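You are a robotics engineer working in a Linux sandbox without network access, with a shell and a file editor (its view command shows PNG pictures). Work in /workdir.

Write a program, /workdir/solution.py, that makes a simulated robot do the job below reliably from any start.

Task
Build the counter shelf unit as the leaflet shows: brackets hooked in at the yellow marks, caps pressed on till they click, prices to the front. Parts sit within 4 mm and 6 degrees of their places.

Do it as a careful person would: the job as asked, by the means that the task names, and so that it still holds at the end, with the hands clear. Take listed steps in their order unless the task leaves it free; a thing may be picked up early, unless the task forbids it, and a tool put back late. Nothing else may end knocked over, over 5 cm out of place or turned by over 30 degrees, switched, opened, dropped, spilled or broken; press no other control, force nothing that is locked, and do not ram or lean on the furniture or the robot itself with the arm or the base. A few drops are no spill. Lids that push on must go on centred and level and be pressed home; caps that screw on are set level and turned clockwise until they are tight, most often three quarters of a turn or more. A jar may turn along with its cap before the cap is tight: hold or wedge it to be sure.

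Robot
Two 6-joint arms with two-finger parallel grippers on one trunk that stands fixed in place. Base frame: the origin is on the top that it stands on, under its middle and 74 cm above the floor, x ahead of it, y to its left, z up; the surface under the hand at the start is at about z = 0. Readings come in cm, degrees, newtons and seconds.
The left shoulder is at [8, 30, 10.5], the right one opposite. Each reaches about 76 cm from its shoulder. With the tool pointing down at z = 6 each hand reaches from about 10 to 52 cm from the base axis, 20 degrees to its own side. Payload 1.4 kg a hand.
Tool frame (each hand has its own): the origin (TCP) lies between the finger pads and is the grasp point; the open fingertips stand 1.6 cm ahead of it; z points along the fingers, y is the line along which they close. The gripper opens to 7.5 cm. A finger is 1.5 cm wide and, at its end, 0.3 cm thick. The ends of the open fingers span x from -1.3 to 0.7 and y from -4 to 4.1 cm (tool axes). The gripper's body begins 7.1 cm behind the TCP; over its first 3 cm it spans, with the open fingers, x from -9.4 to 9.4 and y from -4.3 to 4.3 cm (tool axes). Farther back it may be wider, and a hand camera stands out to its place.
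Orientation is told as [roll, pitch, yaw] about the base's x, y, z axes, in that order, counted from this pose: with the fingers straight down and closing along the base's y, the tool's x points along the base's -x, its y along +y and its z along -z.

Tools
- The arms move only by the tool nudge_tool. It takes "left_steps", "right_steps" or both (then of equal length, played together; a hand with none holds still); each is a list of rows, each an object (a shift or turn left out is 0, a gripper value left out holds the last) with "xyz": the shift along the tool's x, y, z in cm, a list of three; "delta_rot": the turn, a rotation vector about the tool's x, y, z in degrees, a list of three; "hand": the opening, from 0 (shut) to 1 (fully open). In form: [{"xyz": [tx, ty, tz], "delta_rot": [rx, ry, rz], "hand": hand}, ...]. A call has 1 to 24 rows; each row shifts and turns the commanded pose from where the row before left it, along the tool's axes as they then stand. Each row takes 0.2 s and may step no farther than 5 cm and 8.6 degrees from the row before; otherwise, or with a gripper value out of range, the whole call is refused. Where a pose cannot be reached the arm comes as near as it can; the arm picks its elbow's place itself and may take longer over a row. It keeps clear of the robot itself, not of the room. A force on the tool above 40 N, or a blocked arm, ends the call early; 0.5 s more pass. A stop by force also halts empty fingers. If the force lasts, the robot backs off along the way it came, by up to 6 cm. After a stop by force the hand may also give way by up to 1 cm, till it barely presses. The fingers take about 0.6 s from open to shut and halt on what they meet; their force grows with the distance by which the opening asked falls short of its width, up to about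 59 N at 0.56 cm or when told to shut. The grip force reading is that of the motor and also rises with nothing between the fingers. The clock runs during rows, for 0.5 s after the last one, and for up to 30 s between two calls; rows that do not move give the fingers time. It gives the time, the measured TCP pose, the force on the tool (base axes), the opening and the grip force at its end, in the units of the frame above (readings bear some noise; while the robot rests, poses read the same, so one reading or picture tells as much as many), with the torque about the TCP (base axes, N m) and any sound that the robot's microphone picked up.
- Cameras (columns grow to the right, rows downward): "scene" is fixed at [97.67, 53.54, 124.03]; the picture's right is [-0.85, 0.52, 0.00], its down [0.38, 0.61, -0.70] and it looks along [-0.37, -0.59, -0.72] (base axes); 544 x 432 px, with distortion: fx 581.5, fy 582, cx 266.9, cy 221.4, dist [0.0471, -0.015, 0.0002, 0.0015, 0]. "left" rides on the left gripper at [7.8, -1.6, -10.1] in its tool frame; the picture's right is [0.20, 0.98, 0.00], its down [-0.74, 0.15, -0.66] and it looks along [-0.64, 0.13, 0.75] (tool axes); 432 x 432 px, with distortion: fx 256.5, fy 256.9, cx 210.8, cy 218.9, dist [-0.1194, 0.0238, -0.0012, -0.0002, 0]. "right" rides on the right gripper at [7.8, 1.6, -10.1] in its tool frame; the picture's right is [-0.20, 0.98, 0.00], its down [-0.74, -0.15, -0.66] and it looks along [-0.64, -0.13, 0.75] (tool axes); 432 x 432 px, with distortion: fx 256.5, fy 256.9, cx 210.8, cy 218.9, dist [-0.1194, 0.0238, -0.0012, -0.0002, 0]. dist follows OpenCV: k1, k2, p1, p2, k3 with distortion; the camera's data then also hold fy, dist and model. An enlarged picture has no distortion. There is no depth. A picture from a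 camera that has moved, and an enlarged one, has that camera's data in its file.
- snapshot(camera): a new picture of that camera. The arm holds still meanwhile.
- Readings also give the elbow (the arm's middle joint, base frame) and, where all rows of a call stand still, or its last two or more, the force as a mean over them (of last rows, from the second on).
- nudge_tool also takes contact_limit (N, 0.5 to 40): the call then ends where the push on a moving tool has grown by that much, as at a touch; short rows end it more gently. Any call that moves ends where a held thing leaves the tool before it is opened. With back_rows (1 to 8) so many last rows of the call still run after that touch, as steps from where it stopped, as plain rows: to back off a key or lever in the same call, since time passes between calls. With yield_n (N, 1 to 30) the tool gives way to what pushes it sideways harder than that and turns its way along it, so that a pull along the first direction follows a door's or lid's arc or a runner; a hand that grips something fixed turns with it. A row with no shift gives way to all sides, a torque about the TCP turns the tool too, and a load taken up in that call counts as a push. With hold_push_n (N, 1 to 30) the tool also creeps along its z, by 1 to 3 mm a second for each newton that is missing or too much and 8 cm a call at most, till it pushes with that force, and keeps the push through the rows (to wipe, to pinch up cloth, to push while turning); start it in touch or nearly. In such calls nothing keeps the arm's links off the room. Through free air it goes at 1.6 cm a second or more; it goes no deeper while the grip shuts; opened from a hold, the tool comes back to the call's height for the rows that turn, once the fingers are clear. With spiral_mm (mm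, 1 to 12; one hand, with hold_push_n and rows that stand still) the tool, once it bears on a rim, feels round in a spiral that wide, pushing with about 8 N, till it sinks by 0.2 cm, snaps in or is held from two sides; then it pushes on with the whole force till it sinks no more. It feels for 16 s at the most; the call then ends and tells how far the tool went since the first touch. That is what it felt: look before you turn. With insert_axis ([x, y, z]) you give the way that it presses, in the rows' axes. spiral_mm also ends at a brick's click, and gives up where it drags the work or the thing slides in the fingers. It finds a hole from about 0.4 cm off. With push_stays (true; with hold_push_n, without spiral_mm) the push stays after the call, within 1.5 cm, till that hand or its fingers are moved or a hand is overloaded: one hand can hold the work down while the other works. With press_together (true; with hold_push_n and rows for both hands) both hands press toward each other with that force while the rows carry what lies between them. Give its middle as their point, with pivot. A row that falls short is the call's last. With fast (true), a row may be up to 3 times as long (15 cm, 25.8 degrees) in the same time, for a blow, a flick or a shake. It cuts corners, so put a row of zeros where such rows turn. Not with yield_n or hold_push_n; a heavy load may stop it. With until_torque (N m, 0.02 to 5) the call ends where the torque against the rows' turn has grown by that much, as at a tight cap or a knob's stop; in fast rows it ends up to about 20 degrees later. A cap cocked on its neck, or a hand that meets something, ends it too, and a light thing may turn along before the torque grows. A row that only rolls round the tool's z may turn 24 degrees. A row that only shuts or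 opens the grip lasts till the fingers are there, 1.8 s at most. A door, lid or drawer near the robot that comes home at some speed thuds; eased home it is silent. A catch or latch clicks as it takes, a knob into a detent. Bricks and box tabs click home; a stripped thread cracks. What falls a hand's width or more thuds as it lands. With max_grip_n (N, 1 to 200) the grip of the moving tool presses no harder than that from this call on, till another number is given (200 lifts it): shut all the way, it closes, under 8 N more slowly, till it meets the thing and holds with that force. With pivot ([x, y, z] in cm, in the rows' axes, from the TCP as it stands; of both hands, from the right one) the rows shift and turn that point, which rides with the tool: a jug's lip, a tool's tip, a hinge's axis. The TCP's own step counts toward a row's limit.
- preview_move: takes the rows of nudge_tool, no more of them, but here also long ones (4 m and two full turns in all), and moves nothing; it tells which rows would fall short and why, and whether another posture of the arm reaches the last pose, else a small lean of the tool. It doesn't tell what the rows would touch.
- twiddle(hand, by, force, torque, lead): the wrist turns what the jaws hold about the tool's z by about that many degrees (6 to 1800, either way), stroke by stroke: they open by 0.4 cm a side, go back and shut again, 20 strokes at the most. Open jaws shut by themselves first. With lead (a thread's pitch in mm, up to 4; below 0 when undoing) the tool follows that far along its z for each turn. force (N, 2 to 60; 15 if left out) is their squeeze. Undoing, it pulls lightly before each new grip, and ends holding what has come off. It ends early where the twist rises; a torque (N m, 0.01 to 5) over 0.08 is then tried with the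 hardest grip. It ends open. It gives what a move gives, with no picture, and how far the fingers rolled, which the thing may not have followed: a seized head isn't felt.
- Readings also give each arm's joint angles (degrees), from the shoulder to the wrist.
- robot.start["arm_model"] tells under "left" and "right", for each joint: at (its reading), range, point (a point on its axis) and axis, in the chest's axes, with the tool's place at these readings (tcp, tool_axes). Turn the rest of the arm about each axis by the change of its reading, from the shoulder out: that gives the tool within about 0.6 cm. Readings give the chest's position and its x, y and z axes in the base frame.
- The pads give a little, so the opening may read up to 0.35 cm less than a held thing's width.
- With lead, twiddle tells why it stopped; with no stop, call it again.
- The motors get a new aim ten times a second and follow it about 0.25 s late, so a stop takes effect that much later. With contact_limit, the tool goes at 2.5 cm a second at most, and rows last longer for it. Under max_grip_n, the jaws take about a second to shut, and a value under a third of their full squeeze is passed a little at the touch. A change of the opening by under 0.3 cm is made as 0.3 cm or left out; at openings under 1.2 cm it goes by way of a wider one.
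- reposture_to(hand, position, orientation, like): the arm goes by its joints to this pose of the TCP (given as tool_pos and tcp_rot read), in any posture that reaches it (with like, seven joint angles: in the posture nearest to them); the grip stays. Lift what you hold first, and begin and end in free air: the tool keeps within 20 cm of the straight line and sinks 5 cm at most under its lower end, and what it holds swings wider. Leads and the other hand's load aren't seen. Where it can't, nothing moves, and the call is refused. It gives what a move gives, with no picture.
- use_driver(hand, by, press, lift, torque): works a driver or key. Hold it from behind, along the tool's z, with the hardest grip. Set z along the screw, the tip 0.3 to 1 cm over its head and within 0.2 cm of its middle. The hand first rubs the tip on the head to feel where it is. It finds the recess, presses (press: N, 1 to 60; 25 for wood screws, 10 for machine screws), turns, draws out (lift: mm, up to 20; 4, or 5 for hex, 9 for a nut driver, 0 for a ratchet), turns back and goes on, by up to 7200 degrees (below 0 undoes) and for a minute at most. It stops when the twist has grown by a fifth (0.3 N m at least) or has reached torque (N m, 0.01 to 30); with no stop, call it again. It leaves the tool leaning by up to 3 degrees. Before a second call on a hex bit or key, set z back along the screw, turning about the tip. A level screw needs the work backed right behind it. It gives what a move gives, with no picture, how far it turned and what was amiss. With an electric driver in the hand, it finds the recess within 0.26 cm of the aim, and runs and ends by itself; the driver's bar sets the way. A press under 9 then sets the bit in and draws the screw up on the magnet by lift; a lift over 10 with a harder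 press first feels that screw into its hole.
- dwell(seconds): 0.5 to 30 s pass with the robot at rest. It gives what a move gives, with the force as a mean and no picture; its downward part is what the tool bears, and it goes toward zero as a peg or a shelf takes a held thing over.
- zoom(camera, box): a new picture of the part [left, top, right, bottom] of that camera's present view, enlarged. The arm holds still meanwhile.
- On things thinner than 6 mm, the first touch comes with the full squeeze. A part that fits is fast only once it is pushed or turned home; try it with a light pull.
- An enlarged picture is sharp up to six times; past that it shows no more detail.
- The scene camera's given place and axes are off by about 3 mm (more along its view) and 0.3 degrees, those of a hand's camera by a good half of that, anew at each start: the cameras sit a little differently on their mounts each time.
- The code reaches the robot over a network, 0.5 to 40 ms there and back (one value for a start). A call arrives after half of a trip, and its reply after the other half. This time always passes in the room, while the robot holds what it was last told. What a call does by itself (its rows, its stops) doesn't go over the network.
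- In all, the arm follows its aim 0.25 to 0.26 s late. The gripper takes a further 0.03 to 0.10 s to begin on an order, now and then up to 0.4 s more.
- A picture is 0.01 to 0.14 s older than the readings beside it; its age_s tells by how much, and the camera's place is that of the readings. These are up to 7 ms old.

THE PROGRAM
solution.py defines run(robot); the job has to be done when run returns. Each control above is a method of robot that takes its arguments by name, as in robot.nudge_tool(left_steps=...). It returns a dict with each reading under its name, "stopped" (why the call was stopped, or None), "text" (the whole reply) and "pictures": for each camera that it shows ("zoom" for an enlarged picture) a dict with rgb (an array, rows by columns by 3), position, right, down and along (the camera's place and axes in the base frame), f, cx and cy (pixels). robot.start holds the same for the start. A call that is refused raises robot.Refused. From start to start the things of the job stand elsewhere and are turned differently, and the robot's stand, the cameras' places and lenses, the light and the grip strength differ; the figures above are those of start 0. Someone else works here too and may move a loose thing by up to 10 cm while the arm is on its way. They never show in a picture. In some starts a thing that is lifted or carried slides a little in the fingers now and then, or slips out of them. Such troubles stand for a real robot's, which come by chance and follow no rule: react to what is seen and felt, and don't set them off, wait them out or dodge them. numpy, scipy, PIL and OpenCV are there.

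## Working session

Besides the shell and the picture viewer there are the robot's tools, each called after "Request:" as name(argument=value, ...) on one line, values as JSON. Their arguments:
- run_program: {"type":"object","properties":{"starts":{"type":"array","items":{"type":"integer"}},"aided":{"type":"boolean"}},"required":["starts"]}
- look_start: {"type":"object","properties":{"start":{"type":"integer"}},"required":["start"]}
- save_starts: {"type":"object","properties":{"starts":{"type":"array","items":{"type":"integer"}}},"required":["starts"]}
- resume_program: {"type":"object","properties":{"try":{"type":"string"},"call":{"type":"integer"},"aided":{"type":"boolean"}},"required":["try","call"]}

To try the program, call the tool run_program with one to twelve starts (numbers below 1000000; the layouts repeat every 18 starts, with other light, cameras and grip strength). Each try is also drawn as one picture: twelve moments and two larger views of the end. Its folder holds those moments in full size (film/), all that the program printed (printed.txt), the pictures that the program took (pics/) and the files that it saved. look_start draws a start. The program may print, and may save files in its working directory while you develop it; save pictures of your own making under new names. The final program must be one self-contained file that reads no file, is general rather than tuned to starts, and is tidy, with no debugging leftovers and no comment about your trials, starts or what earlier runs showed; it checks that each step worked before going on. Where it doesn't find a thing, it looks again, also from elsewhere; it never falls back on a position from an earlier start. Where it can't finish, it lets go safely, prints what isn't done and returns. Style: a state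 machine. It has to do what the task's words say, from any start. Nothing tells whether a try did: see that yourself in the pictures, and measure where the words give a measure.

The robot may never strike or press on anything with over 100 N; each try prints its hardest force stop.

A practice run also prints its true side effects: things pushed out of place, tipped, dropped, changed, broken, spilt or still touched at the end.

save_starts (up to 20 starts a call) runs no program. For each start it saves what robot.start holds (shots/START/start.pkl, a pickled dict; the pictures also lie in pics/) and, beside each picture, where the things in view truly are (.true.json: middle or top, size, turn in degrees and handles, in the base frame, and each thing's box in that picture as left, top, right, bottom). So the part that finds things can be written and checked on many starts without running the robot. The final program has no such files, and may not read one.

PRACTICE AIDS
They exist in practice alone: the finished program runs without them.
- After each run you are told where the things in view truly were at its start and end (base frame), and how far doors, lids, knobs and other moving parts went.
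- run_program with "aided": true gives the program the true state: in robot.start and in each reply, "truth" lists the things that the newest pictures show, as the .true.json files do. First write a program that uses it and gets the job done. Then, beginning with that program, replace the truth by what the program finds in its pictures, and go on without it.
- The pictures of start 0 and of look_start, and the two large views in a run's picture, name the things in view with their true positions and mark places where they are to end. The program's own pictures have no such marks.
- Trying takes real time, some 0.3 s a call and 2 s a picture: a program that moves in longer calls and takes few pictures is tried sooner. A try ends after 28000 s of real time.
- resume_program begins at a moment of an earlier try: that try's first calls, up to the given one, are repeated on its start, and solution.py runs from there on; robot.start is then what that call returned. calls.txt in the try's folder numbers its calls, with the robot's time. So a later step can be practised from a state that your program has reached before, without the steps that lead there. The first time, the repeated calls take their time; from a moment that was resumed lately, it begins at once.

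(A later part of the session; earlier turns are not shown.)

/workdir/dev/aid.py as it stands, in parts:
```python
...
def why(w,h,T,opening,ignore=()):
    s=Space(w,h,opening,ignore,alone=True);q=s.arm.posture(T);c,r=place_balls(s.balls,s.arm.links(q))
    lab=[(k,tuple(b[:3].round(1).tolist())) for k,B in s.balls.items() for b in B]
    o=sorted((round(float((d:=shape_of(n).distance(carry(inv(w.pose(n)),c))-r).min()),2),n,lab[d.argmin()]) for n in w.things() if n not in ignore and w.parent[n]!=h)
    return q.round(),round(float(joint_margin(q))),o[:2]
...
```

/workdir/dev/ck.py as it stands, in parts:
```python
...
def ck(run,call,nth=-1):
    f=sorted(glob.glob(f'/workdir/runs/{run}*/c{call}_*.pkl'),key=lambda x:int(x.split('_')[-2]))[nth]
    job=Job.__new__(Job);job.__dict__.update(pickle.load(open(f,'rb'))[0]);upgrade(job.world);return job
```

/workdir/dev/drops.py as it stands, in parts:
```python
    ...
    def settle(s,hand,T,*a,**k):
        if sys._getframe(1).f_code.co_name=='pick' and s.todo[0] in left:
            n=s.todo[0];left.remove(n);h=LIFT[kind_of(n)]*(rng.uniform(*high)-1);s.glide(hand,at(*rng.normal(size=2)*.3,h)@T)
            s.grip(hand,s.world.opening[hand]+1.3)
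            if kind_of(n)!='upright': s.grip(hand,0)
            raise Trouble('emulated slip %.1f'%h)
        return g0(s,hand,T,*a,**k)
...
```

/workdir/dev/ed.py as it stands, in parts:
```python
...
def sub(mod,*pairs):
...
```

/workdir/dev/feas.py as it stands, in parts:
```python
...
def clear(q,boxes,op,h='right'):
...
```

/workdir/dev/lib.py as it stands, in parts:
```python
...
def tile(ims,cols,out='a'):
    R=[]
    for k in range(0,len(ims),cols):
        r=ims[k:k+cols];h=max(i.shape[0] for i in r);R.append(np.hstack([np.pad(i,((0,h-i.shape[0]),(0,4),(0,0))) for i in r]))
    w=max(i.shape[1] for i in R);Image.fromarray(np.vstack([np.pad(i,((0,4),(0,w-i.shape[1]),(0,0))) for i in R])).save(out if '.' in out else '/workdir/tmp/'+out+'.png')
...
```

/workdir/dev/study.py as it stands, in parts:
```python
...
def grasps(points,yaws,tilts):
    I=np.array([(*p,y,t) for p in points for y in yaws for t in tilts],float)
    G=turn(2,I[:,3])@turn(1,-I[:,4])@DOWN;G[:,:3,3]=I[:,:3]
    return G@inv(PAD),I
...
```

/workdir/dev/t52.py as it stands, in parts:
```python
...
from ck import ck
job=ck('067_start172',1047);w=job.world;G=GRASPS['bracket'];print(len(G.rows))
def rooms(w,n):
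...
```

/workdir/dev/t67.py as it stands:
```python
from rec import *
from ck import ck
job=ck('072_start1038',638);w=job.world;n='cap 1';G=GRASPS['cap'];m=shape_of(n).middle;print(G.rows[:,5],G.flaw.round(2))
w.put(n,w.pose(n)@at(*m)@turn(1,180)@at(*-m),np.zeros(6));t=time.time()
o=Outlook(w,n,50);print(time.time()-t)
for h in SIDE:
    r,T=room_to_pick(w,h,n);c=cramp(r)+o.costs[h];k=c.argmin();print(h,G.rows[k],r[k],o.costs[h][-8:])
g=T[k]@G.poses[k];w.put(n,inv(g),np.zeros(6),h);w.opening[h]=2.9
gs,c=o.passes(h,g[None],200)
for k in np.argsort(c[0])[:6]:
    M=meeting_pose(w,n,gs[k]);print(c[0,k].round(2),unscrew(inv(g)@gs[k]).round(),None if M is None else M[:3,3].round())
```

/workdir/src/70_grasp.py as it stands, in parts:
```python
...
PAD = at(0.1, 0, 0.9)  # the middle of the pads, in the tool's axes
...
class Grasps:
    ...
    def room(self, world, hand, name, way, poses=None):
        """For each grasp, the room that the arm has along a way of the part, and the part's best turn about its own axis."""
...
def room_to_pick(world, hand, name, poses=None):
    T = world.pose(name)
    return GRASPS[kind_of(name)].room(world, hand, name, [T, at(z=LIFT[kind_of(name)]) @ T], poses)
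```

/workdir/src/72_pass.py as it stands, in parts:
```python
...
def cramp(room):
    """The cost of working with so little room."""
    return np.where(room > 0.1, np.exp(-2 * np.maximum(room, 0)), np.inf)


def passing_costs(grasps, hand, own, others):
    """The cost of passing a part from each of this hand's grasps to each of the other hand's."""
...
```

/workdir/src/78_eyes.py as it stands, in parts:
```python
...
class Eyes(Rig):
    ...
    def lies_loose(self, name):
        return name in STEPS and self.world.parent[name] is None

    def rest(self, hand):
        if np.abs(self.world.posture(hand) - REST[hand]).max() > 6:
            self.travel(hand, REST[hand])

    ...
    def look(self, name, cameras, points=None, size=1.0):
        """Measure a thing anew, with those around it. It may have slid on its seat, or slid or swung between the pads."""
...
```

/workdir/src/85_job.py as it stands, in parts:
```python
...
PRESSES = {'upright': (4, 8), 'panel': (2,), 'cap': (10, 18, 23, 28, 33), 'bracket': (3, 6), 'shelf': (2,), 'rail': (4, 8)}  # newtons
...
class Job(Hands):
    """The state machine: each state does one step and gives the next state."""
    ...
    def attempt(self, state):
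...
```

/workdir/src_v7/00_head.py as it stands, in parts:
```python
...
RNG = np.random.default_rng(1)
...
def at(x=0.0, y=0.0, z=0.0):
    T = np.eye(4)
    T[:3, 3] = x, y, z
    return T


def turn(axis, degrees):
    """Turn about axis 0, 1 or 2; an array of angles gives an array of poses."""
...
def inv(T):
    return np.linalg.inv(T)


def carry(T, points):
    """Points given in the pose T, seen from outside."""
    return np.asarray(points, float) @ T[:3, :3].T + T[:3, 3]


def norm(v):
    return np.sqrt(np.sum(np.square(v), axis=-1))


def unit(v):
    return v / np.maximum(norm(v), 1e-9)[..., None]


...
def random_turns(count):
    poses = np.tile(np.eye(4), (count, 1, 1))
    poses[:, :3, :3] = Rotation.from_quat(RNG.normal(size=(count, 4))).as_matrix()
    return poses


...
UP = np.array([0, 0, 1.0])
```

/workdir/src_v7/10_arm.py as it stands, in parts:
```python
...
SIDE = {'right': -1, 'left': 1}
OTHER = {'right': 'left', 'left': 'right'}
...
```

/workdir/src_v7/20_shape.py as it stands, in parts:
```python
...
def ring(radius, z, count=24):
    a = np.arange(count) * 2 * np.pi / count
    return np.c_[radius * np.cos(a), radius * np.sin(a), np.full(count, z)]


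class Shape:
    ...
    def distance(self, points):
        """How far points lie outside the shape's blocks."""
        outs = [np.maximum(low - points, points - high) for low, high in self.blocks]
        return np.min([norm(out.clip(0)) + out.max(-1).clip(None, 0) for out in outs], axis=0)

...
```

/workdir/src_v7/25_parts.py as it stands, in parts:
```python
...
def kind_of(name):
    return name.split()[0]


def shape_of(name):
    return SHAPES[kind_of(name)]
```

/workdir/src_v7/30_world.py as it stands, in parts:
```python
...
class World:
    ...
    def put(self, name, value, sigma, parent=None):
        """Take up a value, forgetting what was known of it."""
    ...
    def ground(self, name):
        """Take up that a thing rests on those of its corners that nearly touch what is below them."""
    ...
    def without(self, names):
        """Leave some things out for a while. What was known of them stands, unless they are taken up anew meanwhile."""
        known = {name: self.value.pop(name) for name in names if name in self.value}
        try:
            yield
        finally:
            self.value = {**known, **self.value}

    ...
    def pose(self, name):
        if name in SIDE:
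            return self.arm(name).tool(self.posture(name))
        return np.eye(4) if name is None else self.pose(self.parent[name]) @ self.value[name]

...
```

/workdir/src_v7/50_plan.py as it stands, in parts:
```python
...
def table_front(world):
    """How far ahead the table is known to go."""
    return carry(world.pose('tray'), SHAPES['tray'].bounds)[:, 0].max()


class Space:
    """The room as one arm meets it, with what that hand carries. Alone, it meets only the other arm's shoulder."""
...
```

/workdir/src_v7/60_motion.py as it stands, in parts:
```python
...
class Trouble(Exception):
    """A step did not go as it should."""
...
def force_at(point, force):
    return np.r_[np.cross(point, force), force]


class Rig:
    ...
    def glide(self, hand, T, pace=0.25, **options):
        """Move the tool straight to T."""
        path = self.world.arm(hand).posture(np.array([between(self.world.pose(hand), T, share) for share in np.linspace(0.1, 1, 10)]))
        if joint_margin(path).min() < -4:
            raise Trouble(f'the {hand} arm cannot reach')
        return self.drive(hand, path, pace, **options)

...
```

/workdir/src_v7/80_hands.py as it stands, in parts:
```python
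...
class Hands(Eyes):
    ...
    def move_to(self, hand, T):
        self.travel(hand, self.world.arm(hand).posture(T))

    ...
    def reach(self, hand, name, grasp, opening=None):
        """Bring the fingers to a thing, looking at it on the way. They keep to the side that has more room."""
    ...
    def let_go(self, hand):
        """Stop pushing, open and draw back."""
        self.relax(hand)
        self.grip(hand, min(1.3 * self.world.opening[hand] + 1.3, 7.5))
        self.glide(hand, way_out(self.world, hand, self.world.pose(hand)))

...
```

```bash
cd /workdir && grep -n "def ring" -A4 src/20_shape.py && cat > /tmp/e.py <<'E'
import sys;sys.path.insert(0,'/workdir/dev')
from ed import sub
sub('72','''        turns = self.grasps.turns[::max(len(self.grasps.turns) // 4, 1)]
        others = np.concatenate(turns[:, None] @ self.grasps.poses[best])
        return others, passing_costs(self.grasps, hand, own, others) + np.tile(self.costs[OTHER[hand]][best], len(turns))
''','''        others = np.concatenate(self.grasps.turns[:, None] @ self.grasps.poses[best])
        return others, passing_costs(self.grasps, hand, own, others) + np.resize(self.costs[OTHER[hand]][best], len(others))
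''')
sub('85','''        if norm((world.pose(hand) - T)[:3, 3]) < 1.5:
            for force in PRESSES[kind_of(name)]:
                if not self.clicked:
                    self.glide(hand, T, 0.02, shake=1.0, push=force_at((T @ PAD)[:3, 3], -force * UP))
            self.glide(hand, T)
''','''        for force in PRESSES[kind_of(name)]:
            if not self.clicked and norm((world.pose(hand) - T)[:3, 3]) < 1.5:
                self.glide(hand, T, 0.02, shake=1.0, push=force_at((T @ PAD)[:3, 3], -force * UP))
        if self.push[hand].any():
            self.glide(hand, T)
''','''        if np.isinf(cost):
            raise Trouble(f'no hand can take the {name}')
''','''        if np.isinf(cost):
            if self.lies_loose(name):
                return self.rake
            raise Trouble(f'no hand can take the {name}')
''','''    def bring(self):
''','''    def rake(self):
        """Press the shut fingertips on a fallen part that lies too cramped to grasp, and draw it to freer ground."""
        world, name = self.world, self.todo[0]
        hand, touch, shift = raking_stroke(world, name)
        self.rest(OTHER[hand])
        self.reach(hand, name, touch, 0)
        start = world.pose(name)
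        for share in (0, 1):
            T = at(*share * shift) @ start @ touch
            self.glide(hand, T, 0.1, push=force_at((T @ PAD)[:3, 3], 2 * share * unit(shift) - 5 * UP))
        world.put(name, T @ inv(touch), np.zeros(6))
        self.glide(hand, at(z=1) @ T)
        return self.recover

    def bring(self):
''')
sub('80','''class Hands(Eyes):
''','''def raking_stroke(world, name):
    """The hand, its pose with the fingertips on top of a part (in the part's axes), and the shift that frees the part most."""
    T, shape = world.pose(name), shape_of(name)
    points, shifts = carry(T, shape.corners), ring(4, 0)
    with world.without([name]):
        freedom = sum(world.distance(points[:, None] + share * (ring(2.5, 0) + shifts[:, None, None]), 1).mean((1, 2)) for share in (0.5, 1))
    shift = shifts[np.argmax(freedom + RNG.uniform(0, 0.05, len(shifts)) - (points[:, 0].mean() + shifts[:, 0] > table_front(world)))]
    plumb = carry(T, shape.middle) + np.outer(np.arange(4, -1, -0.05), UP)
    poses = random_turns(3000)
    poses = at(*plumb[np.argmax(world.distance(plumb) < 0)]) @ poses[poses[:, 2, 2] < -0.8] @ inv(TIP)
    ways = np.array([at(z=2), at(), at(*shift)]) @ poses[:, None]
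    rooms = {hand: Space(world, hand, 0, [name], alone=True, floor=-0.3).room(ways, 1) for hand in SIDE}
    cost, hand, k = min((cost, hand, k) for hand in SIDE for k, cost in enumerate(cramp(rooms[hand]) + poses[:, 2, 2]))
    if np.isinf(cost):
        raise Trouble(f'no hand can get at the {name}')
    return hand, inv(T) @ poses[k], shift


class Hands(Eyes):
''')
sub('70',"PAD = at(0.1, 0, 0.9)  # the middle of the pads, in the tool's axes","PAD, TIP = at(0.1, 0, 0.9), at(z=1.6)  # the middle of the pads and the ends of the fingers, in the tool's axes")
E
python /tmp/e.py; sed -n 80,108p src/10_arm.py; cat > dev/t69.py <<'E'
from rec import *
from ck import ck
for run,c in(('072_start1052',1224),('067_start172',1111),('069_start181',1312),('069_start187',609)):
    job=ck(run,c);w=job.world;n=job.todo[0];T=w.pose(n);f=lambda:[round(float(room_to_pick(w,h,n)[0].max()),2) for h in SIDE]
    print(run,n,carry(T,shape_of(n).middle),f())
    try:
        t=time.time();h,g,s=raking_stroke(w,n);print('  ',h,(T@g)[:3,2:].T.ravel(),s,why(w,h,T@g,0,[n]),round(time.time()-t,1))
        w.put(n,at(*s)@T,np.zeros(6));print('  after',f())
    except Trouble as t: print(t)
E
python dev/t69.py & python dev/t67.py > /tmp/o; wait; cat /tmp/o
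```

```text
14:def ring(radius, z, count=24):
15-    a = np.arange(count) * 2 * np.pi / count
16-    return np.c_[radius * np.cos(a), radius * np.sin(a), np.full(count, z)]
17-
18-
            lever, axis = x - poses[i][:3, 3], poses[i][:3, AXES[i]]
            torques[i] += 0.0981 * mass * (lever[0] * axis[1] - lever[1] * axis[0])
    return torques


def beads(a, b, radius, count):
    return np.c_[np.linspace(a, b, count), np.full(count, radius)]


FINGER = np.r_[[(0.3, 0.15, 1.3, 0.35), (-0.25, 0.15, 1.3, 0.35), (0.3, 0.3, 0.5, 0.42), (-0.75, 0.3, 0.5, 0.42)],
               beads((0.2, 0.45, -0.5), (-1.4, 0.45, -0.5), 0.55, 3), beads((0, 0.7, -1.8), (-2.2, 0.7, -1.8), 0.75, 3),
               beads((-0.2, 1.1, -3.6), (-3.7, 1.1, -3.6), 1.05, 3), beads((-0.4, 1.5, -5.6), (-8.4, 1.5, -6.3), 1.25, 5)]


def arm_balls(hand, opening):
    """Balls (centre, radius) that fill each link, and the gripper at this opening; the fingers' come last."""
    side = -SIDE[hand]
    gripper = [beads((-1, 0.3 * side, -11.7), (6.3, 1.3 * side, -11.2), 0.8, 7), [(8.4, 1.7 * side, -10.9, 1.55), (-8.6, 0, -9.6, 1.6)]]
    gripper += [beads((x, -3.4, -7.6), (x, 3.4, -7.6), 1.35, 4) for x in (-8.4, -5.7, -3, -0.4)]
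    gripper += [(FINGER + (0, opening / 2, 0, 0)) * (1, s, 1, 1) for s in (-1, 1)]
    return {1: np.r_[[(0, 0, 0, 4.6)], beads((0, 0, 5), (0, 0, 21), 3.2, 7), beads((0, -1, 26.4), (0, 1, 26.4), 3.8, 2)],
            2: np.r_[beads((-3.5, 0, 0.5), (-6.5, 0, 1.5), 3.7, 2), beads((-6, 0, 5), (-6, 0, 20), 3.0, 7),
                     beads((-6, -1, 24.5), (-6, 1, 24.5), 3.4, 2)],
            3: np.r_[[(0, 0, 2.5, 3.3), (-3.5, 0, 3.5, 2.5)], beads((-4.5, 0, 7.4), (-7.2, 0, 7.4), 3.3, 2)],
            4: beads((0, 0, -0.5), (0, 0, 6), 3.1, 4),
            6: np.concatenate(gripper)}


def hand_balls(hand, opening):
072_start1052 rail 2 [23.58 -0.32  0.42] [-0.17, -0.01]
   right [-0.2   0.04 -0.98 23.9  -0.38  2.44] [ 3.86 -1.04  0.  ] (array([ 56.,  33.,  87.,  66., -14., -28.]), 22, [(-0.82, 'mount right', (1, (0.0, 0.0, 0.0))), (1.49, 'rail 1', (6, (-5.7, 3.4, -7.6)))]) 0.1
  after [0.7, 0.7]
067_start172 bracket 4 [ 46.31 -45.43   1.16] [0.52, -2.55]
   right [  0.05  -0.01  -1.    46.23 -45.42   2.91] [-4.  0.  0.] (array([-28.,  34.,  83.,  59.,  -1.,  78.]), 20, [(-0.86, 'mount right', (1, (0.0, 0.0, 0.0))), (1.58, 'tray', (6, (0.3, -0.2, 1.3)))]) 0.1
  after [0.45, -2.55]
069_start181 rail 2 [ 52.46 -10.35   3.31] [2.4, 1.99]
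   right [  0.09   0.15  -0.98  52.31 -10.6    6.19] [-0. -4.  0.] (array([16., 46., 58., 67., -6., 84.]), 12, [(-0.99, 'mount right', (1, (0.0, 0.0, 0.0))), (3.31, 'rack', (6, (-0.2, -0.2, 1.3)))]) 0.0
  after [2.39, -1.69]
069_start187 panel 3 [4.83 3.98 3.47] [-0.11, -0.38]
no hand can get at the panel 3
[-45. -40. -35. -30. -25. -20. -15. -10.  -5.   0.   5.  10.  15.  20.  25.  30.  35.  40.  45.  50.  55.  60. 135. 150. 165. 180. 195. 210. 225. 240.] [0.02 0.02 0.02 0.02 0.01 0.01 0.01 0.   0.   0.   0.   0.   0.01 0.01 0.01 0.02 0.02 0.02 0.02 0.02 0.03 0.03 0.07 0.08 0.08 0.09 0.1  0.11 0.11 0.12]
2.085350513458252
right [  0.    0.    0.5   0.    0.  180. ] 0.8615102217392275 [0.56 0.51 0.49 0.48 0.48 0.49 0.5  0.52]
left [  0.    0.    0.5   0.    0.  180. ] 0.8657710421200224 [0.58 0.52 0.49 0.48 0.49 0.49 0.5  0.52]
0.39 [-101.  101.   42.    0.   -1.    2.] [ 33. -21.  16.]
0.39 [101. 101. -42.   0.   1.   2.] [ 37. -19.  15.]
0.39 [ 98.  98. -45.   0.   1.   2.] [29. 11. 22.]
0.39 [-98.  98.  45.   0.  -1.   2.] [33.  6. 25.]
0.4 [-94.  94.  49.   0.  -1.   2.] [32.  9. 19.]
0.4 [ 94.  94. -49.   0.   1.   2.] [29. -4. 16.]
```

```bash
cd /workdir && cat >> dev/drops.py <<'E'
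def short(job):
    job.todo[:]=['upright 1','upright 2','cap 1','cap 2','bracket 1','rail 1'];p0,g0,done=Job.pick,Job.give_up,set()
    def pick(s):
        n=s.todo[0]
        if s.lies_loose(n) and n not in done and 'cap' not in n: done.add(n);return s.rake
        return p0(s)
    def give_up(s):
        g0(s);n=s.todo.pop(0);print('SKIP',n);s.visits.clear();s.failed.clear();s.world.put(n,at(90,0,-70),np.zeros(6),'base')
        return s.pick if s.todo else None
    Job.pick,Job.give_up=pick,give_up;lib.MOST_VISITS=5
def raildrop(job):
    w=job.world;n='rail 1';job.todo[:]=[n]
    state=job.pick
    while state and state.__name__!='bring': state=job.attempt(state)
    h=w.parent[n];job.look(n,[h,'scene']);job.rest(OTHER[h])
    S=np.array([w.pose('base')@at(10,RNG.uniform(-8,8),1.6)@turn(2,RNG.choice([0,180]))@turn(1,RNG.choice([-1,1])*RNG.uniform(28,45))@at(z=1.3)@inv(w.value[n]) for _ in range(300)])
    S=np.array([at(.7*np.sign(T[0,2]))@T for T in S])
    ways=np.stack([at(z=4)@S,S],1);k=Space(w,h,ignore=[n]).room(ways).argmax()
    job.move_to(h,ways[k,0]);job.settle(h,ways[k,0]);job.glide(h,ways[k,1]);w.put(n,w.pose(n),np.zeros(6));job.let_go(h)
    job.stage='pick';state=job.recover
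    while state and state.__name__!='bring':
        print('==',job.robot.n,state.__name__,job.todo[:1]);state=job.attempt(state)
    print('LEFT',state and state.__name__,w.opening)
E
./sol "quiet=True,fits=False,moves=False,first=short,stop=lambda j,s:j.todo[:1]==['rail 1'],last=raildrop" "from drops import short,raildrop,tumbles;tumbles(['cap 1','cap 2','bracket 1'])"
```

```text
(no output)
```

Request:
run_program(starts=[1040,1041,1042,1043,1045,1047], aided=true)

```text
start 1040: the program ran to its end; ended at 1029 s after 626 calls; force stops 0; side effects: su bracket3 on the floor; su rail0 is still touched; picture: runs/074_start1040/film.png
truly, at the start (base frame, cm): shelf unit base middle [27.8, -21.5, 2.6], turned 90.0 degrees; slotted upright middle [38.5, 13.2, 13.9], turned 90.0 degrees; slotted upright middle [28.5, 13.2, 13.9], turned 90.0 degrees; back panel middle [36.5, -3.9, 3.9], turned 180.0 degrees; back panel middle [36.5, -0.6, 3.9], turned 180.0 degrees; back panel middle [36.5, 2.7, 3.9], turned 180.0 degrees; shelf bracket middle [45.9, -33.2, 3.5], turned 90.0 degrees; shelf bracket middle [45.9, -29.0, 3.5], turned 90.0 degrees; small shelf middle [36.5, -56.7, 2.3], turned 180.0 degrees; price rail middle [36.5, 6.0, 1.7], turned -180.0 degrees; shelf bracket middle [45.9, -24.8, 3.5], turned 90.0 degrees; shelf bracket middle [45.9, -20.6, 3.5], turned 90.0 degrees; small shelf middle [36.5, -44.3, 2.3], turned -180.0 degrees; price rail middle [36.5, 9.2, 1.7], turned -180.0 degrees; post cap middle [47.9, -15.0, 1.3], turned 90.0 degrees; post cap middle [43.5, -12.2, 1.3], turned -95.0 degrees
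truly, at the end (base frame, cm): shelf unit base middle [18.0, -0.5, 2.6], turned 88.0 degrees; slotted upright middle [11.5, -11.3, 14.1], turned 88.0 degrees; slotted upright middle [12.2, 10.7, 14.1], turned 88.0 degrees; back panel middle [47.5, -3.4, 3.9], turned -176.0 degrees; back panel middle [47.3, -0.1, 3.9], turned -176.0 degrees; back panel middle [47.1, 3.2, 3.9], turned -176.0 degrees; shelf bracket middle [46.0, -33.5, 3.5], turned 90.0 degrees; shelf bracket middle [46.0, -29.3, 3.5], turned 90.0 degrees; small shelf middle [36.5, -56.7, 2.3], turned 180.0 degrees; price rail middle [31.4, -10.4, 4.5], turned -92.0 degrees; shelf bracket middle [46.0, -25.1, 3.5], turned 90.0 degrees; shelf bracket middle [89.2, -23.0, -73.8], turned -167.0 degrees; small shelf middle [36.5, -44.3, 2.3], turned -180.0 degrees; price rail middle [46.7, 9.7, 1.7], turned -176.0 degrees; post cap middle [12.2, 10.7, 27.4], turned 178.0 degrees; post cap middle [11.5, -11.3, 27.4], turned -168.0 degrees

start 1041: the program ran to its end; ended at 1422 s after 736 calls; force stops 0; side effects: su rail0 is still touched; picture: runs/074_start1041/film.png
truly, at the start (base frame, cm): shelf unit base middle [27.8, -26.5, 2.6], turned 90.0 degrees; slotted upright middle [38.5, 8.2, 13.9], turned 90.0 degrees; slotted upright middle [28.5, 8.2, 13.9], turned 90.0 degrees; back panel middle [36.5, -8.9, 3.9], turned 180.0 degrees; back panel middle [36.5, -5.6, 3.9], turned 180.0 degrees; back panel middle [36.5, -2.3, 3.9], turned 180.0 degrees; shelf bracket middle [45.9, -38.2, 3.5], turned 90.0 degrees; shelf bracket middle [45.9, -34.0, 3.5], turned 90.0 degrees; small shelf middle [36.5, -61.7, 2.3], turned 180.0 degrees; price rail middle [36.5, 1.0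, 1.7], turned -180.0 degrees; shelf bracket middle [45.9, -29.8, 3.5], turned 90.0 degrees; shelf bracket middle [45.9, -25.6, 3.5], turned 90.0 degrees; small shelf middle [36.5, -49.3, 2.3], turned -180.0 degrees; price rail middle [36.5, 4.2, 1.7], turned -180.0 degrees; post cap middle [43.9, -21.1, 1.3], turned 61.0 degrees; post cap middle [43.9, -15.5, 1.3], turned 90.0 degrees
truly, at the end (base frame, cm): shelf unit base middle [18.2, -0.8, 2.6], turned 89.0 degrees; slotted upright middle [12.0, -11.7, 14.1], turned 89.0 degrees; slotted upright middle [12.2, 10.3, 14.1], turned 89.0 degrees; back panel middle [46.9, -8.8, 3.9], turned -176.0 degrees; back panel middle [46.7, -4.9, 3.9], turned -176.0 degrees; back panel middle [46.5, -2.0, 3.9], turned -176.0 degrees; shelf bracket middle [46.0, -38.2, 3.5], turned 90.0 degrees; shelf bracket middle [46.0, -34.0, 3.5], turned 90.0 degrees; small shelf middle [36.5, -61.7, 2.3], turned 180.0 degrees; price rail middle [31.4, 1.6, 4.6], turned -92.0 degrees; shelf bracket middle [46.0, -29.8, 3.5], turned 90.0 degrees; shelf bracket middle [18.3, -11.8, 8.5], turned 89.0 degrees; small shelf middle [36.5, -49.3, 2.3], turned -180.0 degrees; price rail middle [46.1, 4.5, 1.7], turned -176.0 degrees; post cap middle [36.9, -7.5, 2.8], turned -91.0 degrees; post cap middle [12.1, -11.7, 27.4], turned 26.0 degrees

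start 1042: the program ran to its end; ended at 993 s after 649 calls; force stops 0; side effects: su rail0 is still touched; picture: runs/074_start1042/film.png
truly, at the start (base frame, cm): shelf unit base middle [26.5, -31.3, 2.6], turned 89.0 degrees; slotted upright middle [38.5, 3.2, 13.9], turned 90.0 degrees; slotted upright middle [28.5, 3.2, 13.9], turned 90.0 degrees; back panel middle [36.5, -13.9, 3.9], turned 180.0 degrees; back panel middle [36.5, -10.6, 3.9], turned 180.0 degrees; back panel middle [36.5, -7.3, 3.9], turned 180.0 degrees; shelf bracket middle [45.2, -43.3, 3.5], turned 91.0 degrees; shelf bracket middle [45.1, -39.1, 3.5], turned 91.0 degrees; small shelf middle [36.5, -66.7, 2.3], turned 180.0 degrees; price rail middle [36.5, -4.0, 1.7], turned -180.0 degrees; shelf bracket middle [45.1, -34.9, 3.5], turned 91.0 degrees; shelf bracket middle [45.0, -30.7, 3.5], turned 91.0 degrees; small shelf middle [36.5, -54.3, 2.3], turned -180.0 degrees; price rail middle [36.5, -0.8, 1.7], turned -180.0 degrees; post cap middle [46.9, -25.1, 1.3], turned 91.0 degrees; post cap middle [42.8, -20.6, 1.3], turned 91.0 degrees
truly, at the end (base frame, cm): shelf unit base middle [18.2, -1.3, 2.6], turned 88.0 degrees; slotted upright middle [11.7, -12.1, 14.1], turned 88.0 degrees; slotted upright middle [12.4, 9.9, 14.1], turned 88.0 degrees; back panel middle [46.4, -13.4, 3.9], turned -179.0 degrees; back panel middle [46.3, -10.1, 3.9], turned -179.0 degrees; back panel middle [46.3, -7.0, 3.9], turned -179.0 degrees; shelf bracket middle [45.2, -43.3, 3.5], turned 91.0 degrees; shelf bracket middle [45.1, -39.1, 3.5], turned 91.0 degrees; small shelf middle [36.5, -66.7, 2.3], turned 180.0 degrees; price rail middle [30.7, -3.6,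 4.4], turned -92.0 degrees; shelf bracket middle [45.1, -34.9, 3.5], turned 91.0 degrees; small shelf middle [36.5, -54.3, 2.3], turned -180.0 degrees; price rail middle [46.1, -0.3, 1.7], turned -179.0 degrees; post cap middle [11.8, -12.1, 27.4], turned 97.0 degrees; panel and post holder middle [46.2, -4.5, 2.0], turned 91.0 degrees; bracket holder middle [45.0, -31.6, 2.5], turned 91.0 degrees

start 1043: the program ran to its end; ended at 1037 s after 643 calls; force stops 0; side effects: su rail0 is still touched; picture: runs/074_start1043/film.png
truly, at the start (base frame, cm): shelf unit base middle [27.8, -36.5, 2.6], turned 90.0 degrees; slotted upright middle [40.0, -2.3, 13.9], turned 90.0 degrees; slotted upright middle [30.0, -2.3, 13.9], turned 90.0 degrees; back panel middle [38.0, -19.4, 3.9], turned 180.0 degrees; back panel middle [38.0, -16.1, 3.9], turned 180.0 degrees; back panel middle [38.0, -12.8, 3.9], turned 180.0 degrees; shelf bracket middle [45.9, -48.2, 3.5], turned 90.0 degrees; shelf bracket middle [45.9, -44.0, 3.5], turned 90.0 degrees; small shelf middle [36.5, -71.7, 2.3], turned 180.0 degrees; price rail middle [38.0, -9.5, 1.7], turned 180.0 degrees; shelf bracket middle [45.9, -39.8, 3.5], turned 90.0 degrees; shelf bracket middle [45.9, -35.6, 3.5], turned 90.0 degrees; small shelf middle [36.5, -59.3, 2.3], turned -180.0 degrees; price rail middle [38.0, -6.3, 1.7], turned 180.0 degrees; post cap middle [39.9, -30.6, 1.3], turned -20.0 degrees; post cap middle [45.0, -26.2, 1.3], turned -68.0 degrees
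truly, at the end (base frame, cm): shelf unit base middle [18.7, -1.0, 2.6], turned 88.0 degrees; slotted upright middle [12.0, -11.7, 14.1], turned 87.0 degrees; slotted upright middle [12.9, 10.3, 14.1], turned 88.0 degrees; back panel middle [47.8, -18.6, 3.9], turned -177.0 degrees; back panel middle [47.6, -15.6, 3.9], turned -177.0 degrees; back panel middle [47.4, -12.3, 3.9], turned -177.0 degrees; shelf bracket middle [45.9, -48.2, 3.5], turned 90.0 degrees; shelf bracket middle [45.9, -44.0, 3.5], turned 90.0 degrees; small shelf middle [36.5, -71.7, 2.3], turned 180.0 degrees; price rail middle [31.2, 2.4, 4.6], turned -91.0 degrees; shelf bracket middle [45.9, -39.8, 3.5], turned 90.0 degrees; shelf bracket middle [45.6, -35.5, 3.5], turned 89.0 degrees; small shelf middle [36.5, -59.3, 2.3], turned -180.0 degrees; price rail middle [47.0, -5.8, 1.7], turned -177.0 degrees; post cap middle [12.9, 10.3, 27.4], turned -7.0 degrees; post cap middle [12.0, -11.7, 27.4], turned -9.0 degrees

start 1045: the program ran to its end; ended at 1115 s after 719 calls; force stops 0; side effects: su rail0 is still touched; picture: runs/074_start1045/film.png
truly, at the start (base frame, cm): shelf unit base middle [25.8, -36.4, 2.6], turned -1.0 degrees; slotted upright middle [43.5, -2.3, 13.9], turned 91.0 degrees; slotted upright middle [33.5, -2.4, 13.9], turned 91.0 degrees; back panel middle [41.7, -19.4, 3.9], turned -179.0 degrees; back panel middle [41.7, -16.1, 3.9], turned -179.0 degrees; back panel middle [41.6, -12.8, 3.9], turned -179.0 degrees; shelf bracket middle [50.0, -48.5, 3.5], turned 88.0 degrees; shelf bracket middle [50.1, -44.3, 3.5], turned 88.0 degrees; small shelf middle [41.5, -71.7, 2.3], turned 180.0 degrees; price rail middle [41.6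, -9.5, 1.7], turned -179.0 degrees; shelf bracket middle [50.3, -40.1, 3.5], turned 88.0 degrees; shelf bracket middle [50.4, -35.9, 3.5], turned 88.0 degrees; small shelf middle [41.5, -59.3, 2.3], turned -180.0 degrees; price rail middle [41.6, -6.3, 1.7], turned -179.0 degrees; post cap middle [52.6, -30.4, 1.3], turned 88.0 degrees; post cap middle [48.8, -25.7, 1.3], turned 88.0 degrees
truly, at the end (base frame, cm): shelf unit base middle [18.8, -1.0, 2.6], turned 87.0 degrees; slotted upright middle [13.1, 10.3, 14.1], turned 87.0 degrees; slotted upright middle [12.2, -11.7, 14.1], turned 87.0 degrees; back panel middle [57.5, -18.3, 3.9], turned -172.0 degrees; back panel middle [57.1, -15.1, 3.9], turned -172.0 degrees; back panel middle [56.6, -11.8, 3.9], turned -172.0 degrees; shelf bracket middle [50.0, -48.5, 3.5], turned 88.0 degrees; shelf bracket middle [50.1, -44.3, 3.5], turned 88.0 degrees; small shelf middle [41.5, -71.7, 2.3], turned 180.0 degrees; price rail middle [31.7, 0.3, 4.7], turned -93.0 degrees; shelf bracket middle [50.3, -40.1, 3.5], turned 88.0 degrees; shelf bracket middle [18.5, -12.0, 8.5], turned 87.0 degrees; small shelf middle [41.5, -59.3, 2.3], turned -180.0 degrees; price rail middle [55.8, -5.4, 1.7], turned -172.0 degrees; post cap middle [12.3, -11.7, 27.4], turned -172.0 degrees; post cap middle [13.0, 10.3, 27.5], turned 57.0 degrees

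start 1047: the program crashed; ended at 796 s after 542 calls; force stops 0; side effects: none; picture: runs/074_start1047/film.png
truly, at the start (base frame, cm): shelf unit base middle [22.8, -41.5, 2.6], turned 90.0 degrees; slotted upright middle [33.5, -6.8, 13.9], turned 90.0 degrees; slotted upright middle [23.5, -6.8, 13.9], turned 90.0 degrees; back panel middle [31.5, -23.9, 3.9], turned 180.0 degrees; back panel middle [31.5, -20.6, 3.9], turned 180.0 degrees; back panel middle [31.5, -17.3, 3.9], turned 180.0 degrees; shelf bracket middle [40.9, -53.2, 3.5], turned 90.0 degrees; shelf bracket middle [40.9, -49.0, 3.5], turned 90.0 degrees; small shelf middle [31.5, -76.7, 2.3], turned 180.0 degrees; price rail middle [31.5, -14.0, 1.7], turned -180.0 degrees; shelf bracket middle [40.9, -44.8, 3.5], turned 90.0 degrees; shelf bracket middle [40.9, -40.6, 3.5], turned 90.0 degrees; small shelf middle [31.5, -64.3, 2.3], turned -180.0 degrees; price rail middle [31.5, -10.8, 1.7], turned -180.0 degrees; post cap middle [34.8, -35.4, 1.3], turned -147.0 degrees; post cap middle [40.7, -29.4, 1.3], turned 137.0 degrees
truly, at the end (base frame, cm): shelf unit base middle [13.9, -0.4, 2.6], turned 89.0 degrees; slotted upright middle [7.8, 10.7, 14.1], turned 89.0 degrees; slotted upright middle [7.5, -11.3, 14.1], turned 89.0 degrees; back panel middle [47.5, -23.0, 3.9], turned -174.0 degrees; back panel middle [47.2, -19.7, 3.9], turned -174.0 degrees; back panel middle [46.8, -16.4, 3.9], turned -174.0 degrees; shelf bracket middle [41.0, -53.2, 3.5], turned 90.0 degrees; shelf bracket middle [41.0, -49.0, 3.5], turned 90.0 degrees; small shelf middle [31.5, -76.7, 2.3], turned 180.0 degrees; price rail middle [46.5, -13.1, 1.7], turned -174.0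 degrees; shelf bracket middle [41.0, -44.8, 3.5], turned 90.0 degrees; shelf bracket middle [41.1, -33.4, 0.7], turned 75.0 degrees; small shelf middle [31.5, -64.3, 2.3], turned -180.0 degrees; price rail middle [46.1, -9.9, 1.7], turned -174.0 degrees; post cap middle [7.8, 10.7, 27.4], turned -147.0 degrees; bracket holder middle [40.9, -41.5, 2.5], turned 90.0 degrees
Traceback (most recent call last):
  File "solution.py", line 6, in run
    go(robot,quiet=True,fits=False,moves=False,first=short,stop=lambda j,s:j.todo[:1]==['rail 1'],last=raildrop)
    ~~^^^^^^^^^^^^^^^^^^^^^^^^^^^^^^^^^^^^^^^^^^^^^^^^^^^^^^^^^^^^^^^^^^^^^^^^^^^^^^^^^^^^^^^^^^^^^^^^^^^^^^^^^^
  File "/workdir/dev/har.py", line 122, in go
    if 'last' in OPT: OPT['last'](job)
                      ~~~~~~~~~~~^^^^^
  File "/workdir/dev/drops.py", line 106, in raildrop
    h=w.parent[n];job.look(n,[h,'scene']);job.rest(OTHER[h])
                  ~~~~~~~~^^^^^^^^^^^^^^^
  File "/workdir/dev/har.py", line 60, in look
    try: l0(s,name,cameras,points,size)
         ~~^^^^^^^^^^^^^^^^^^^^^^^^^^^^
  File "/workdir/src/78_eyes.py", line 51, in look
    views = [self.zoom(camera, points) for camera in cameras]
             ~~~~~~~~~^^^^^^^^^^^^^^^^
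  File "/workdir/src/60_motion.py", line 187, in zoom
    lens = self.lens[camera]
           ~~~~~~~~~^^^^^^^^
KeyError: 'base'
```

```bash
cd /workdir && ./build; for s in 1040 1041 1042 1043 1045 1047; do echo "--- $s"; grep "^Find\|^[a-z_]*:\|SKIP\|LEFT\| rake \|FAILED\|^Truth.*in None" runs/074_start$s/log.txt | grep -v "^move_base" | sed 's/^== \([0-9]*\) \([a-z_]*\).*/[\1 \2]/;s/True.*\[/T [/;s/False.*\[/F [/;s/in None off by//' | cut -c1-90 | head -36 | tr '\n' '|' | sed 's/  */ /g'; echo; done
```

```text
2223 solution.py
--- 1040
offer: emulated slip at [ 32. -19. 20.]|Find 318 cap 1 T [ 31.9 -18.8 0.7] tilt 3|pick: the left fingers do not get to the cap 1|Find 346 cap 1 T [ 43.7 -12.5 1.3] tilt 1|offer: emulated slip at [13. 10. 32.]|Truth 421 cap 2 [-10.3 3.4 24.7] at [23.1, 6.9, 3.4] tilt 180|Find 429 cap 2 T [22.9 6.7 3.2] tilt 177|hand_over: emulated slip at [ 51. -15. 19.]|Truth 510 bracket 1 [-38.5 8.4 74.6] at [89.2, -23.0, -73.8] tilt 90|Find 522 bracket 1 T [ 64.6 -11.2 2.5] tilt 14|Truth 522 bracket 1 [-24.6 11.8 76.3] at [89.2, -23.0, -73.8] tilt 90|[522 rake]|rake: the bracket 1 is not where it was thought to be|Find 545 bracket 1 F [ 64.6 -11.2 2.5] tilt 14|SKIP bracket 1|Truth 580 rail 1 [-1.1 0.4 2.8] at [28.0, -8.5, 0.5] tilt 90|Find 586 rail 1 T [28. -8.6 0.4] tilt 91|[586 rake]|Find 608 rail 1 T [ 31.4 -10.5 0.4] tilt 91|LEFT bring {'right': 1.29, 'left': 2.48}|
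--- 1041
offer: emulated slip at [ 40. -19. 14.]|Truth 344 cap 1 [1.3 0.3 0.1] at [38.8, -19.2, 1.2] tilt 16|Find 350 cap 1 T [ 39. -19.2 1.1] tilt 17|offer: emulated slip at [38. -8. 13.]|Truth 428 cap 2 [ 1.2 -0.8 5.2] at [36.9, -7.5, 2.8] tilt 180|Find 443 cap 2 T [37. -6.3 3. ] tilt 57|Truth 443 cap 2 [0.1 1.2 0.2] at [36.9, -7.5, 2.8] tilt 180|pick: the cap 2 is not where it was thought to be|Find 472 cap 2 T [48.1 8.9 4.1] tilt 32|Truth 472 cap 2 [11.2 16.4 1.3] at [36.9, -7.5, 2.8] tilt 180|pick: the cap 2 is not where it was thought to be|Find 489 cap 2 T [48.1 8.7 4. ] tilt 31|pick: the cap 2 is not where it was thought to be|Find 513 cap 2 F [48.1 8.7 4. ] tilt 31|SKIP cap 2|hand_over: emulated slip at [ 46. -19. 10.]|Truth 540 bracket 1 [-0.9 0.5 0.3] at [46.7, -19.9, 0.9] tilt 83|Find 544 bracket 1 T [ 46.9 -20. 0.8] tilt 82|[544 rake]|Find 565 bracket 1 T [ 49.6 -17.5 0.7] tilt 90|pick: the right hand did not get the bracket 1|Find 586 bracket 1 T [ 50.1 -17.9 0.7] tilt 90|Truth 696 rail 1 [-1.7 0.3 2.9] at [29.1, 5.4, 0.5] tilt 90|Find 702 rail 1 T [29.2 5.4 0.5] tilt 91|[702 rake]|Find 725 rail 1 T [31.6 1.7 0.4] tilt 90|LEFT bring {'right': 2.44, 'left': 2.52}|
--- 1042
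offer: emulated slip at [ 39. -19. 6.]|Find 311 cap 1 T [ 38.9 -18.9 1.3] tilt 2|offer: emulated slip at [45. -5. 16.]|Find 386 cap 2 T [44.9 -5. 3.3] tilt 28|hand_over: emulated slip at [ 48. -21. 13.]|Truth 458 bracket 1 [-6.1 5.6 0.9] at [54.2, -26.7, 0.4] tilt 88|Find 462 bracket 1 T [ 54.3 -26.7 0.5] tilt 88|[462 rake]|Truth 483 bracket 1 [-0.5 0.8 0. ] at [53.7, -23.7, 0.4] tilt 88|Find 487 bracket 1 T [ 53.8 -23.7 0.5] tilt 88|Truth 602 rail 1 [-0.7 0.2 2.8] at [28.0, -0.3, 0.5] tilt 90|Find 608 rail 1 T [28.1 -0.3 0.5] tilt 90|[608 rake]|Find 635 rail 1 T [30.8 -3.4 0.4] tilt 91|LEFT bring {'right': 2.45, 'left': 2.49}|
--- 1043
offer: emulated slip at [ 38. -19. 13.]|Find 359 cap 1 T [ 45.1 -26.2 1.3] tilt 3|Truth 359 cap 1 [10.8 -3.4 -0.2] at [34.3, -22.8, 1.5] tilt 83|Truth 368 cap 2 [10.8 -3.4 -0.2] at [34.3, -22.8, 1.5] tilt 83|pick: the cap 2 is not where it was thought to be|Find 423 cap 2 T [ 34.3 -22.9 1.5] tilt 88|hand_over: emulated slip at [ 38. -21. 12.]|Truth 443 cap 2 [ 2. 11.2 1.8] at [35.8, -31.9, 0.8] tilt 180|Find 449 cap 2 T [ 35.9 -32. 0.7] tilt 178|pick: the right arm stopped: stopped in row 7 (right hand): the held thing left the tool; |Find 531 bracket 1 T [ 46.2 -35.7 3.5] tilt 0|[531 rake]|Truth 548 bracket 1 [-3.3 0.9 -0. ] at [45.6, -35.5, 3.5] tilt 2|Find 564 bracket 1 F [ 42.3 -34.6 3.5] tilt 0|SKIP bracket 1|Truth 600 rail 1 [-1. 0.4 2.7] at [28.8, 0.3, 0.5] tilt 90|Find 606 rail 1 T [29. 0.5 0.8] tilt 127|[606 rake]|Truth 614 rail 1 [-0.1 0.7 -0.5] at [28.8, 0.3, 0.5] tilt 90|Truth 626 rail 1 [ 0.4 1.1 -0.5] at [31.1, 2.7, 0.5] tilt 90|Find 632 rail 1 T [31.1 2.7 0.4] tilt 91|LEFT bring {'right': 2.44, 'left': 2.5}|
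--- 1045
offer: emulated slip at [ 45. -24. 6.]|Find 342 cap 1 T [ 45.3 -23.9 1.2] tilt 0|offer: emulated slip at [ 44. -17. 11.]|Find 421 cap 2 T [ 39.6 -15.9 1.5] tilt 84|hand_over: emulated slip at [ 53. -30. 10.]|Truth 493 bracket 1 [-1.1 1.5 0.6] at [54.5, -31.8, 0.7] tilt 90|Find 497 bracket 1 T [ 54.6 -31.9 0.7] tilt 90|[497 rake]|Find 520 bracket 1 T [ 56.5 -28.4 0.7] tilt 90|pick: the right hand did not get the bracket 1|Find 543 bracket 1 T [ 56.5 -28.4 0.7] tilt 89|Truth 668 rail 1 [-0.9 0.2 2.6] at [28.9, 1.9, 0.5] tilt 90|Find 674 rail 1 T [29.2 2. 0.8] tilt 125|[674 rake]|Find 705 rail 1 T [31.9 0.4 0.4] tilt 91|LEFT bring {'right': 1.3, 'left': 2.5}|
--- 1047
back_up: the right arm stopped: out of reach|offer: emulated slip at [ 8. -11. 32.]|Truth 395 cap 1 [ 7.6 -19.4 26.9] at [0.0, 8.9, 1.5] tilt 83|Find 403 cap 1 F [ 7.6 -10.5 28.4] tilt 0|SKIP cap 1|Truth 412 cap 2 [ 34.8 -44.2 -0.3] at [0.0, 8.9, 1.5] tilt 83|offer: emulated slip at [30. 1. 23.]|Truth 436 cap 2 [23.2 -8.8 -0.2] at [0.0, 8.9, 1.5] tilt 83|Find 442 cap 2 T [23.5 -0.1 1.4] tilt 81|Truth 493 base [-3.6 0.2 -0.1] at [13.9, -0.4, 2.6] tilt 0|hand_over: emulated slip at [ 41. -31. 12.]|recover: operands could not be broadcast together with shapes (44,44) (44,0) (44,44) |recover: operands could not be broadcast together with shapes (44,44) (44,0) (44,44) |recover: operands could not be broadcast together with shapes (44,44) (44,0) (44,44) |recover: operands could not be broadcast together with shapes (44,44) (44,0) (44,44) |recover: operands could not be broadcast together with shapes (44,44) (44,0) (44,44) |SKIP bracket 1|pick: operands could not be broadcast together with shapes (44,44) (44,0) (44,44) |recover: operands could not be broadcast together with shapes (44,44) (44,0) (44,44) |recover: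 operands could not be broadcast together with shapes (44,44) (44,0) (44,44) |recover: operands could not be broadcast together with shapes (44,44) (44,0) (44,44) |recover: operands could not be broadcast together with shapes (44,44) (44,0) (44,44) |recover: operands could not be broadcast together with shapes (44,44) (44,0) (44,44) |SKIP rail 1|
```

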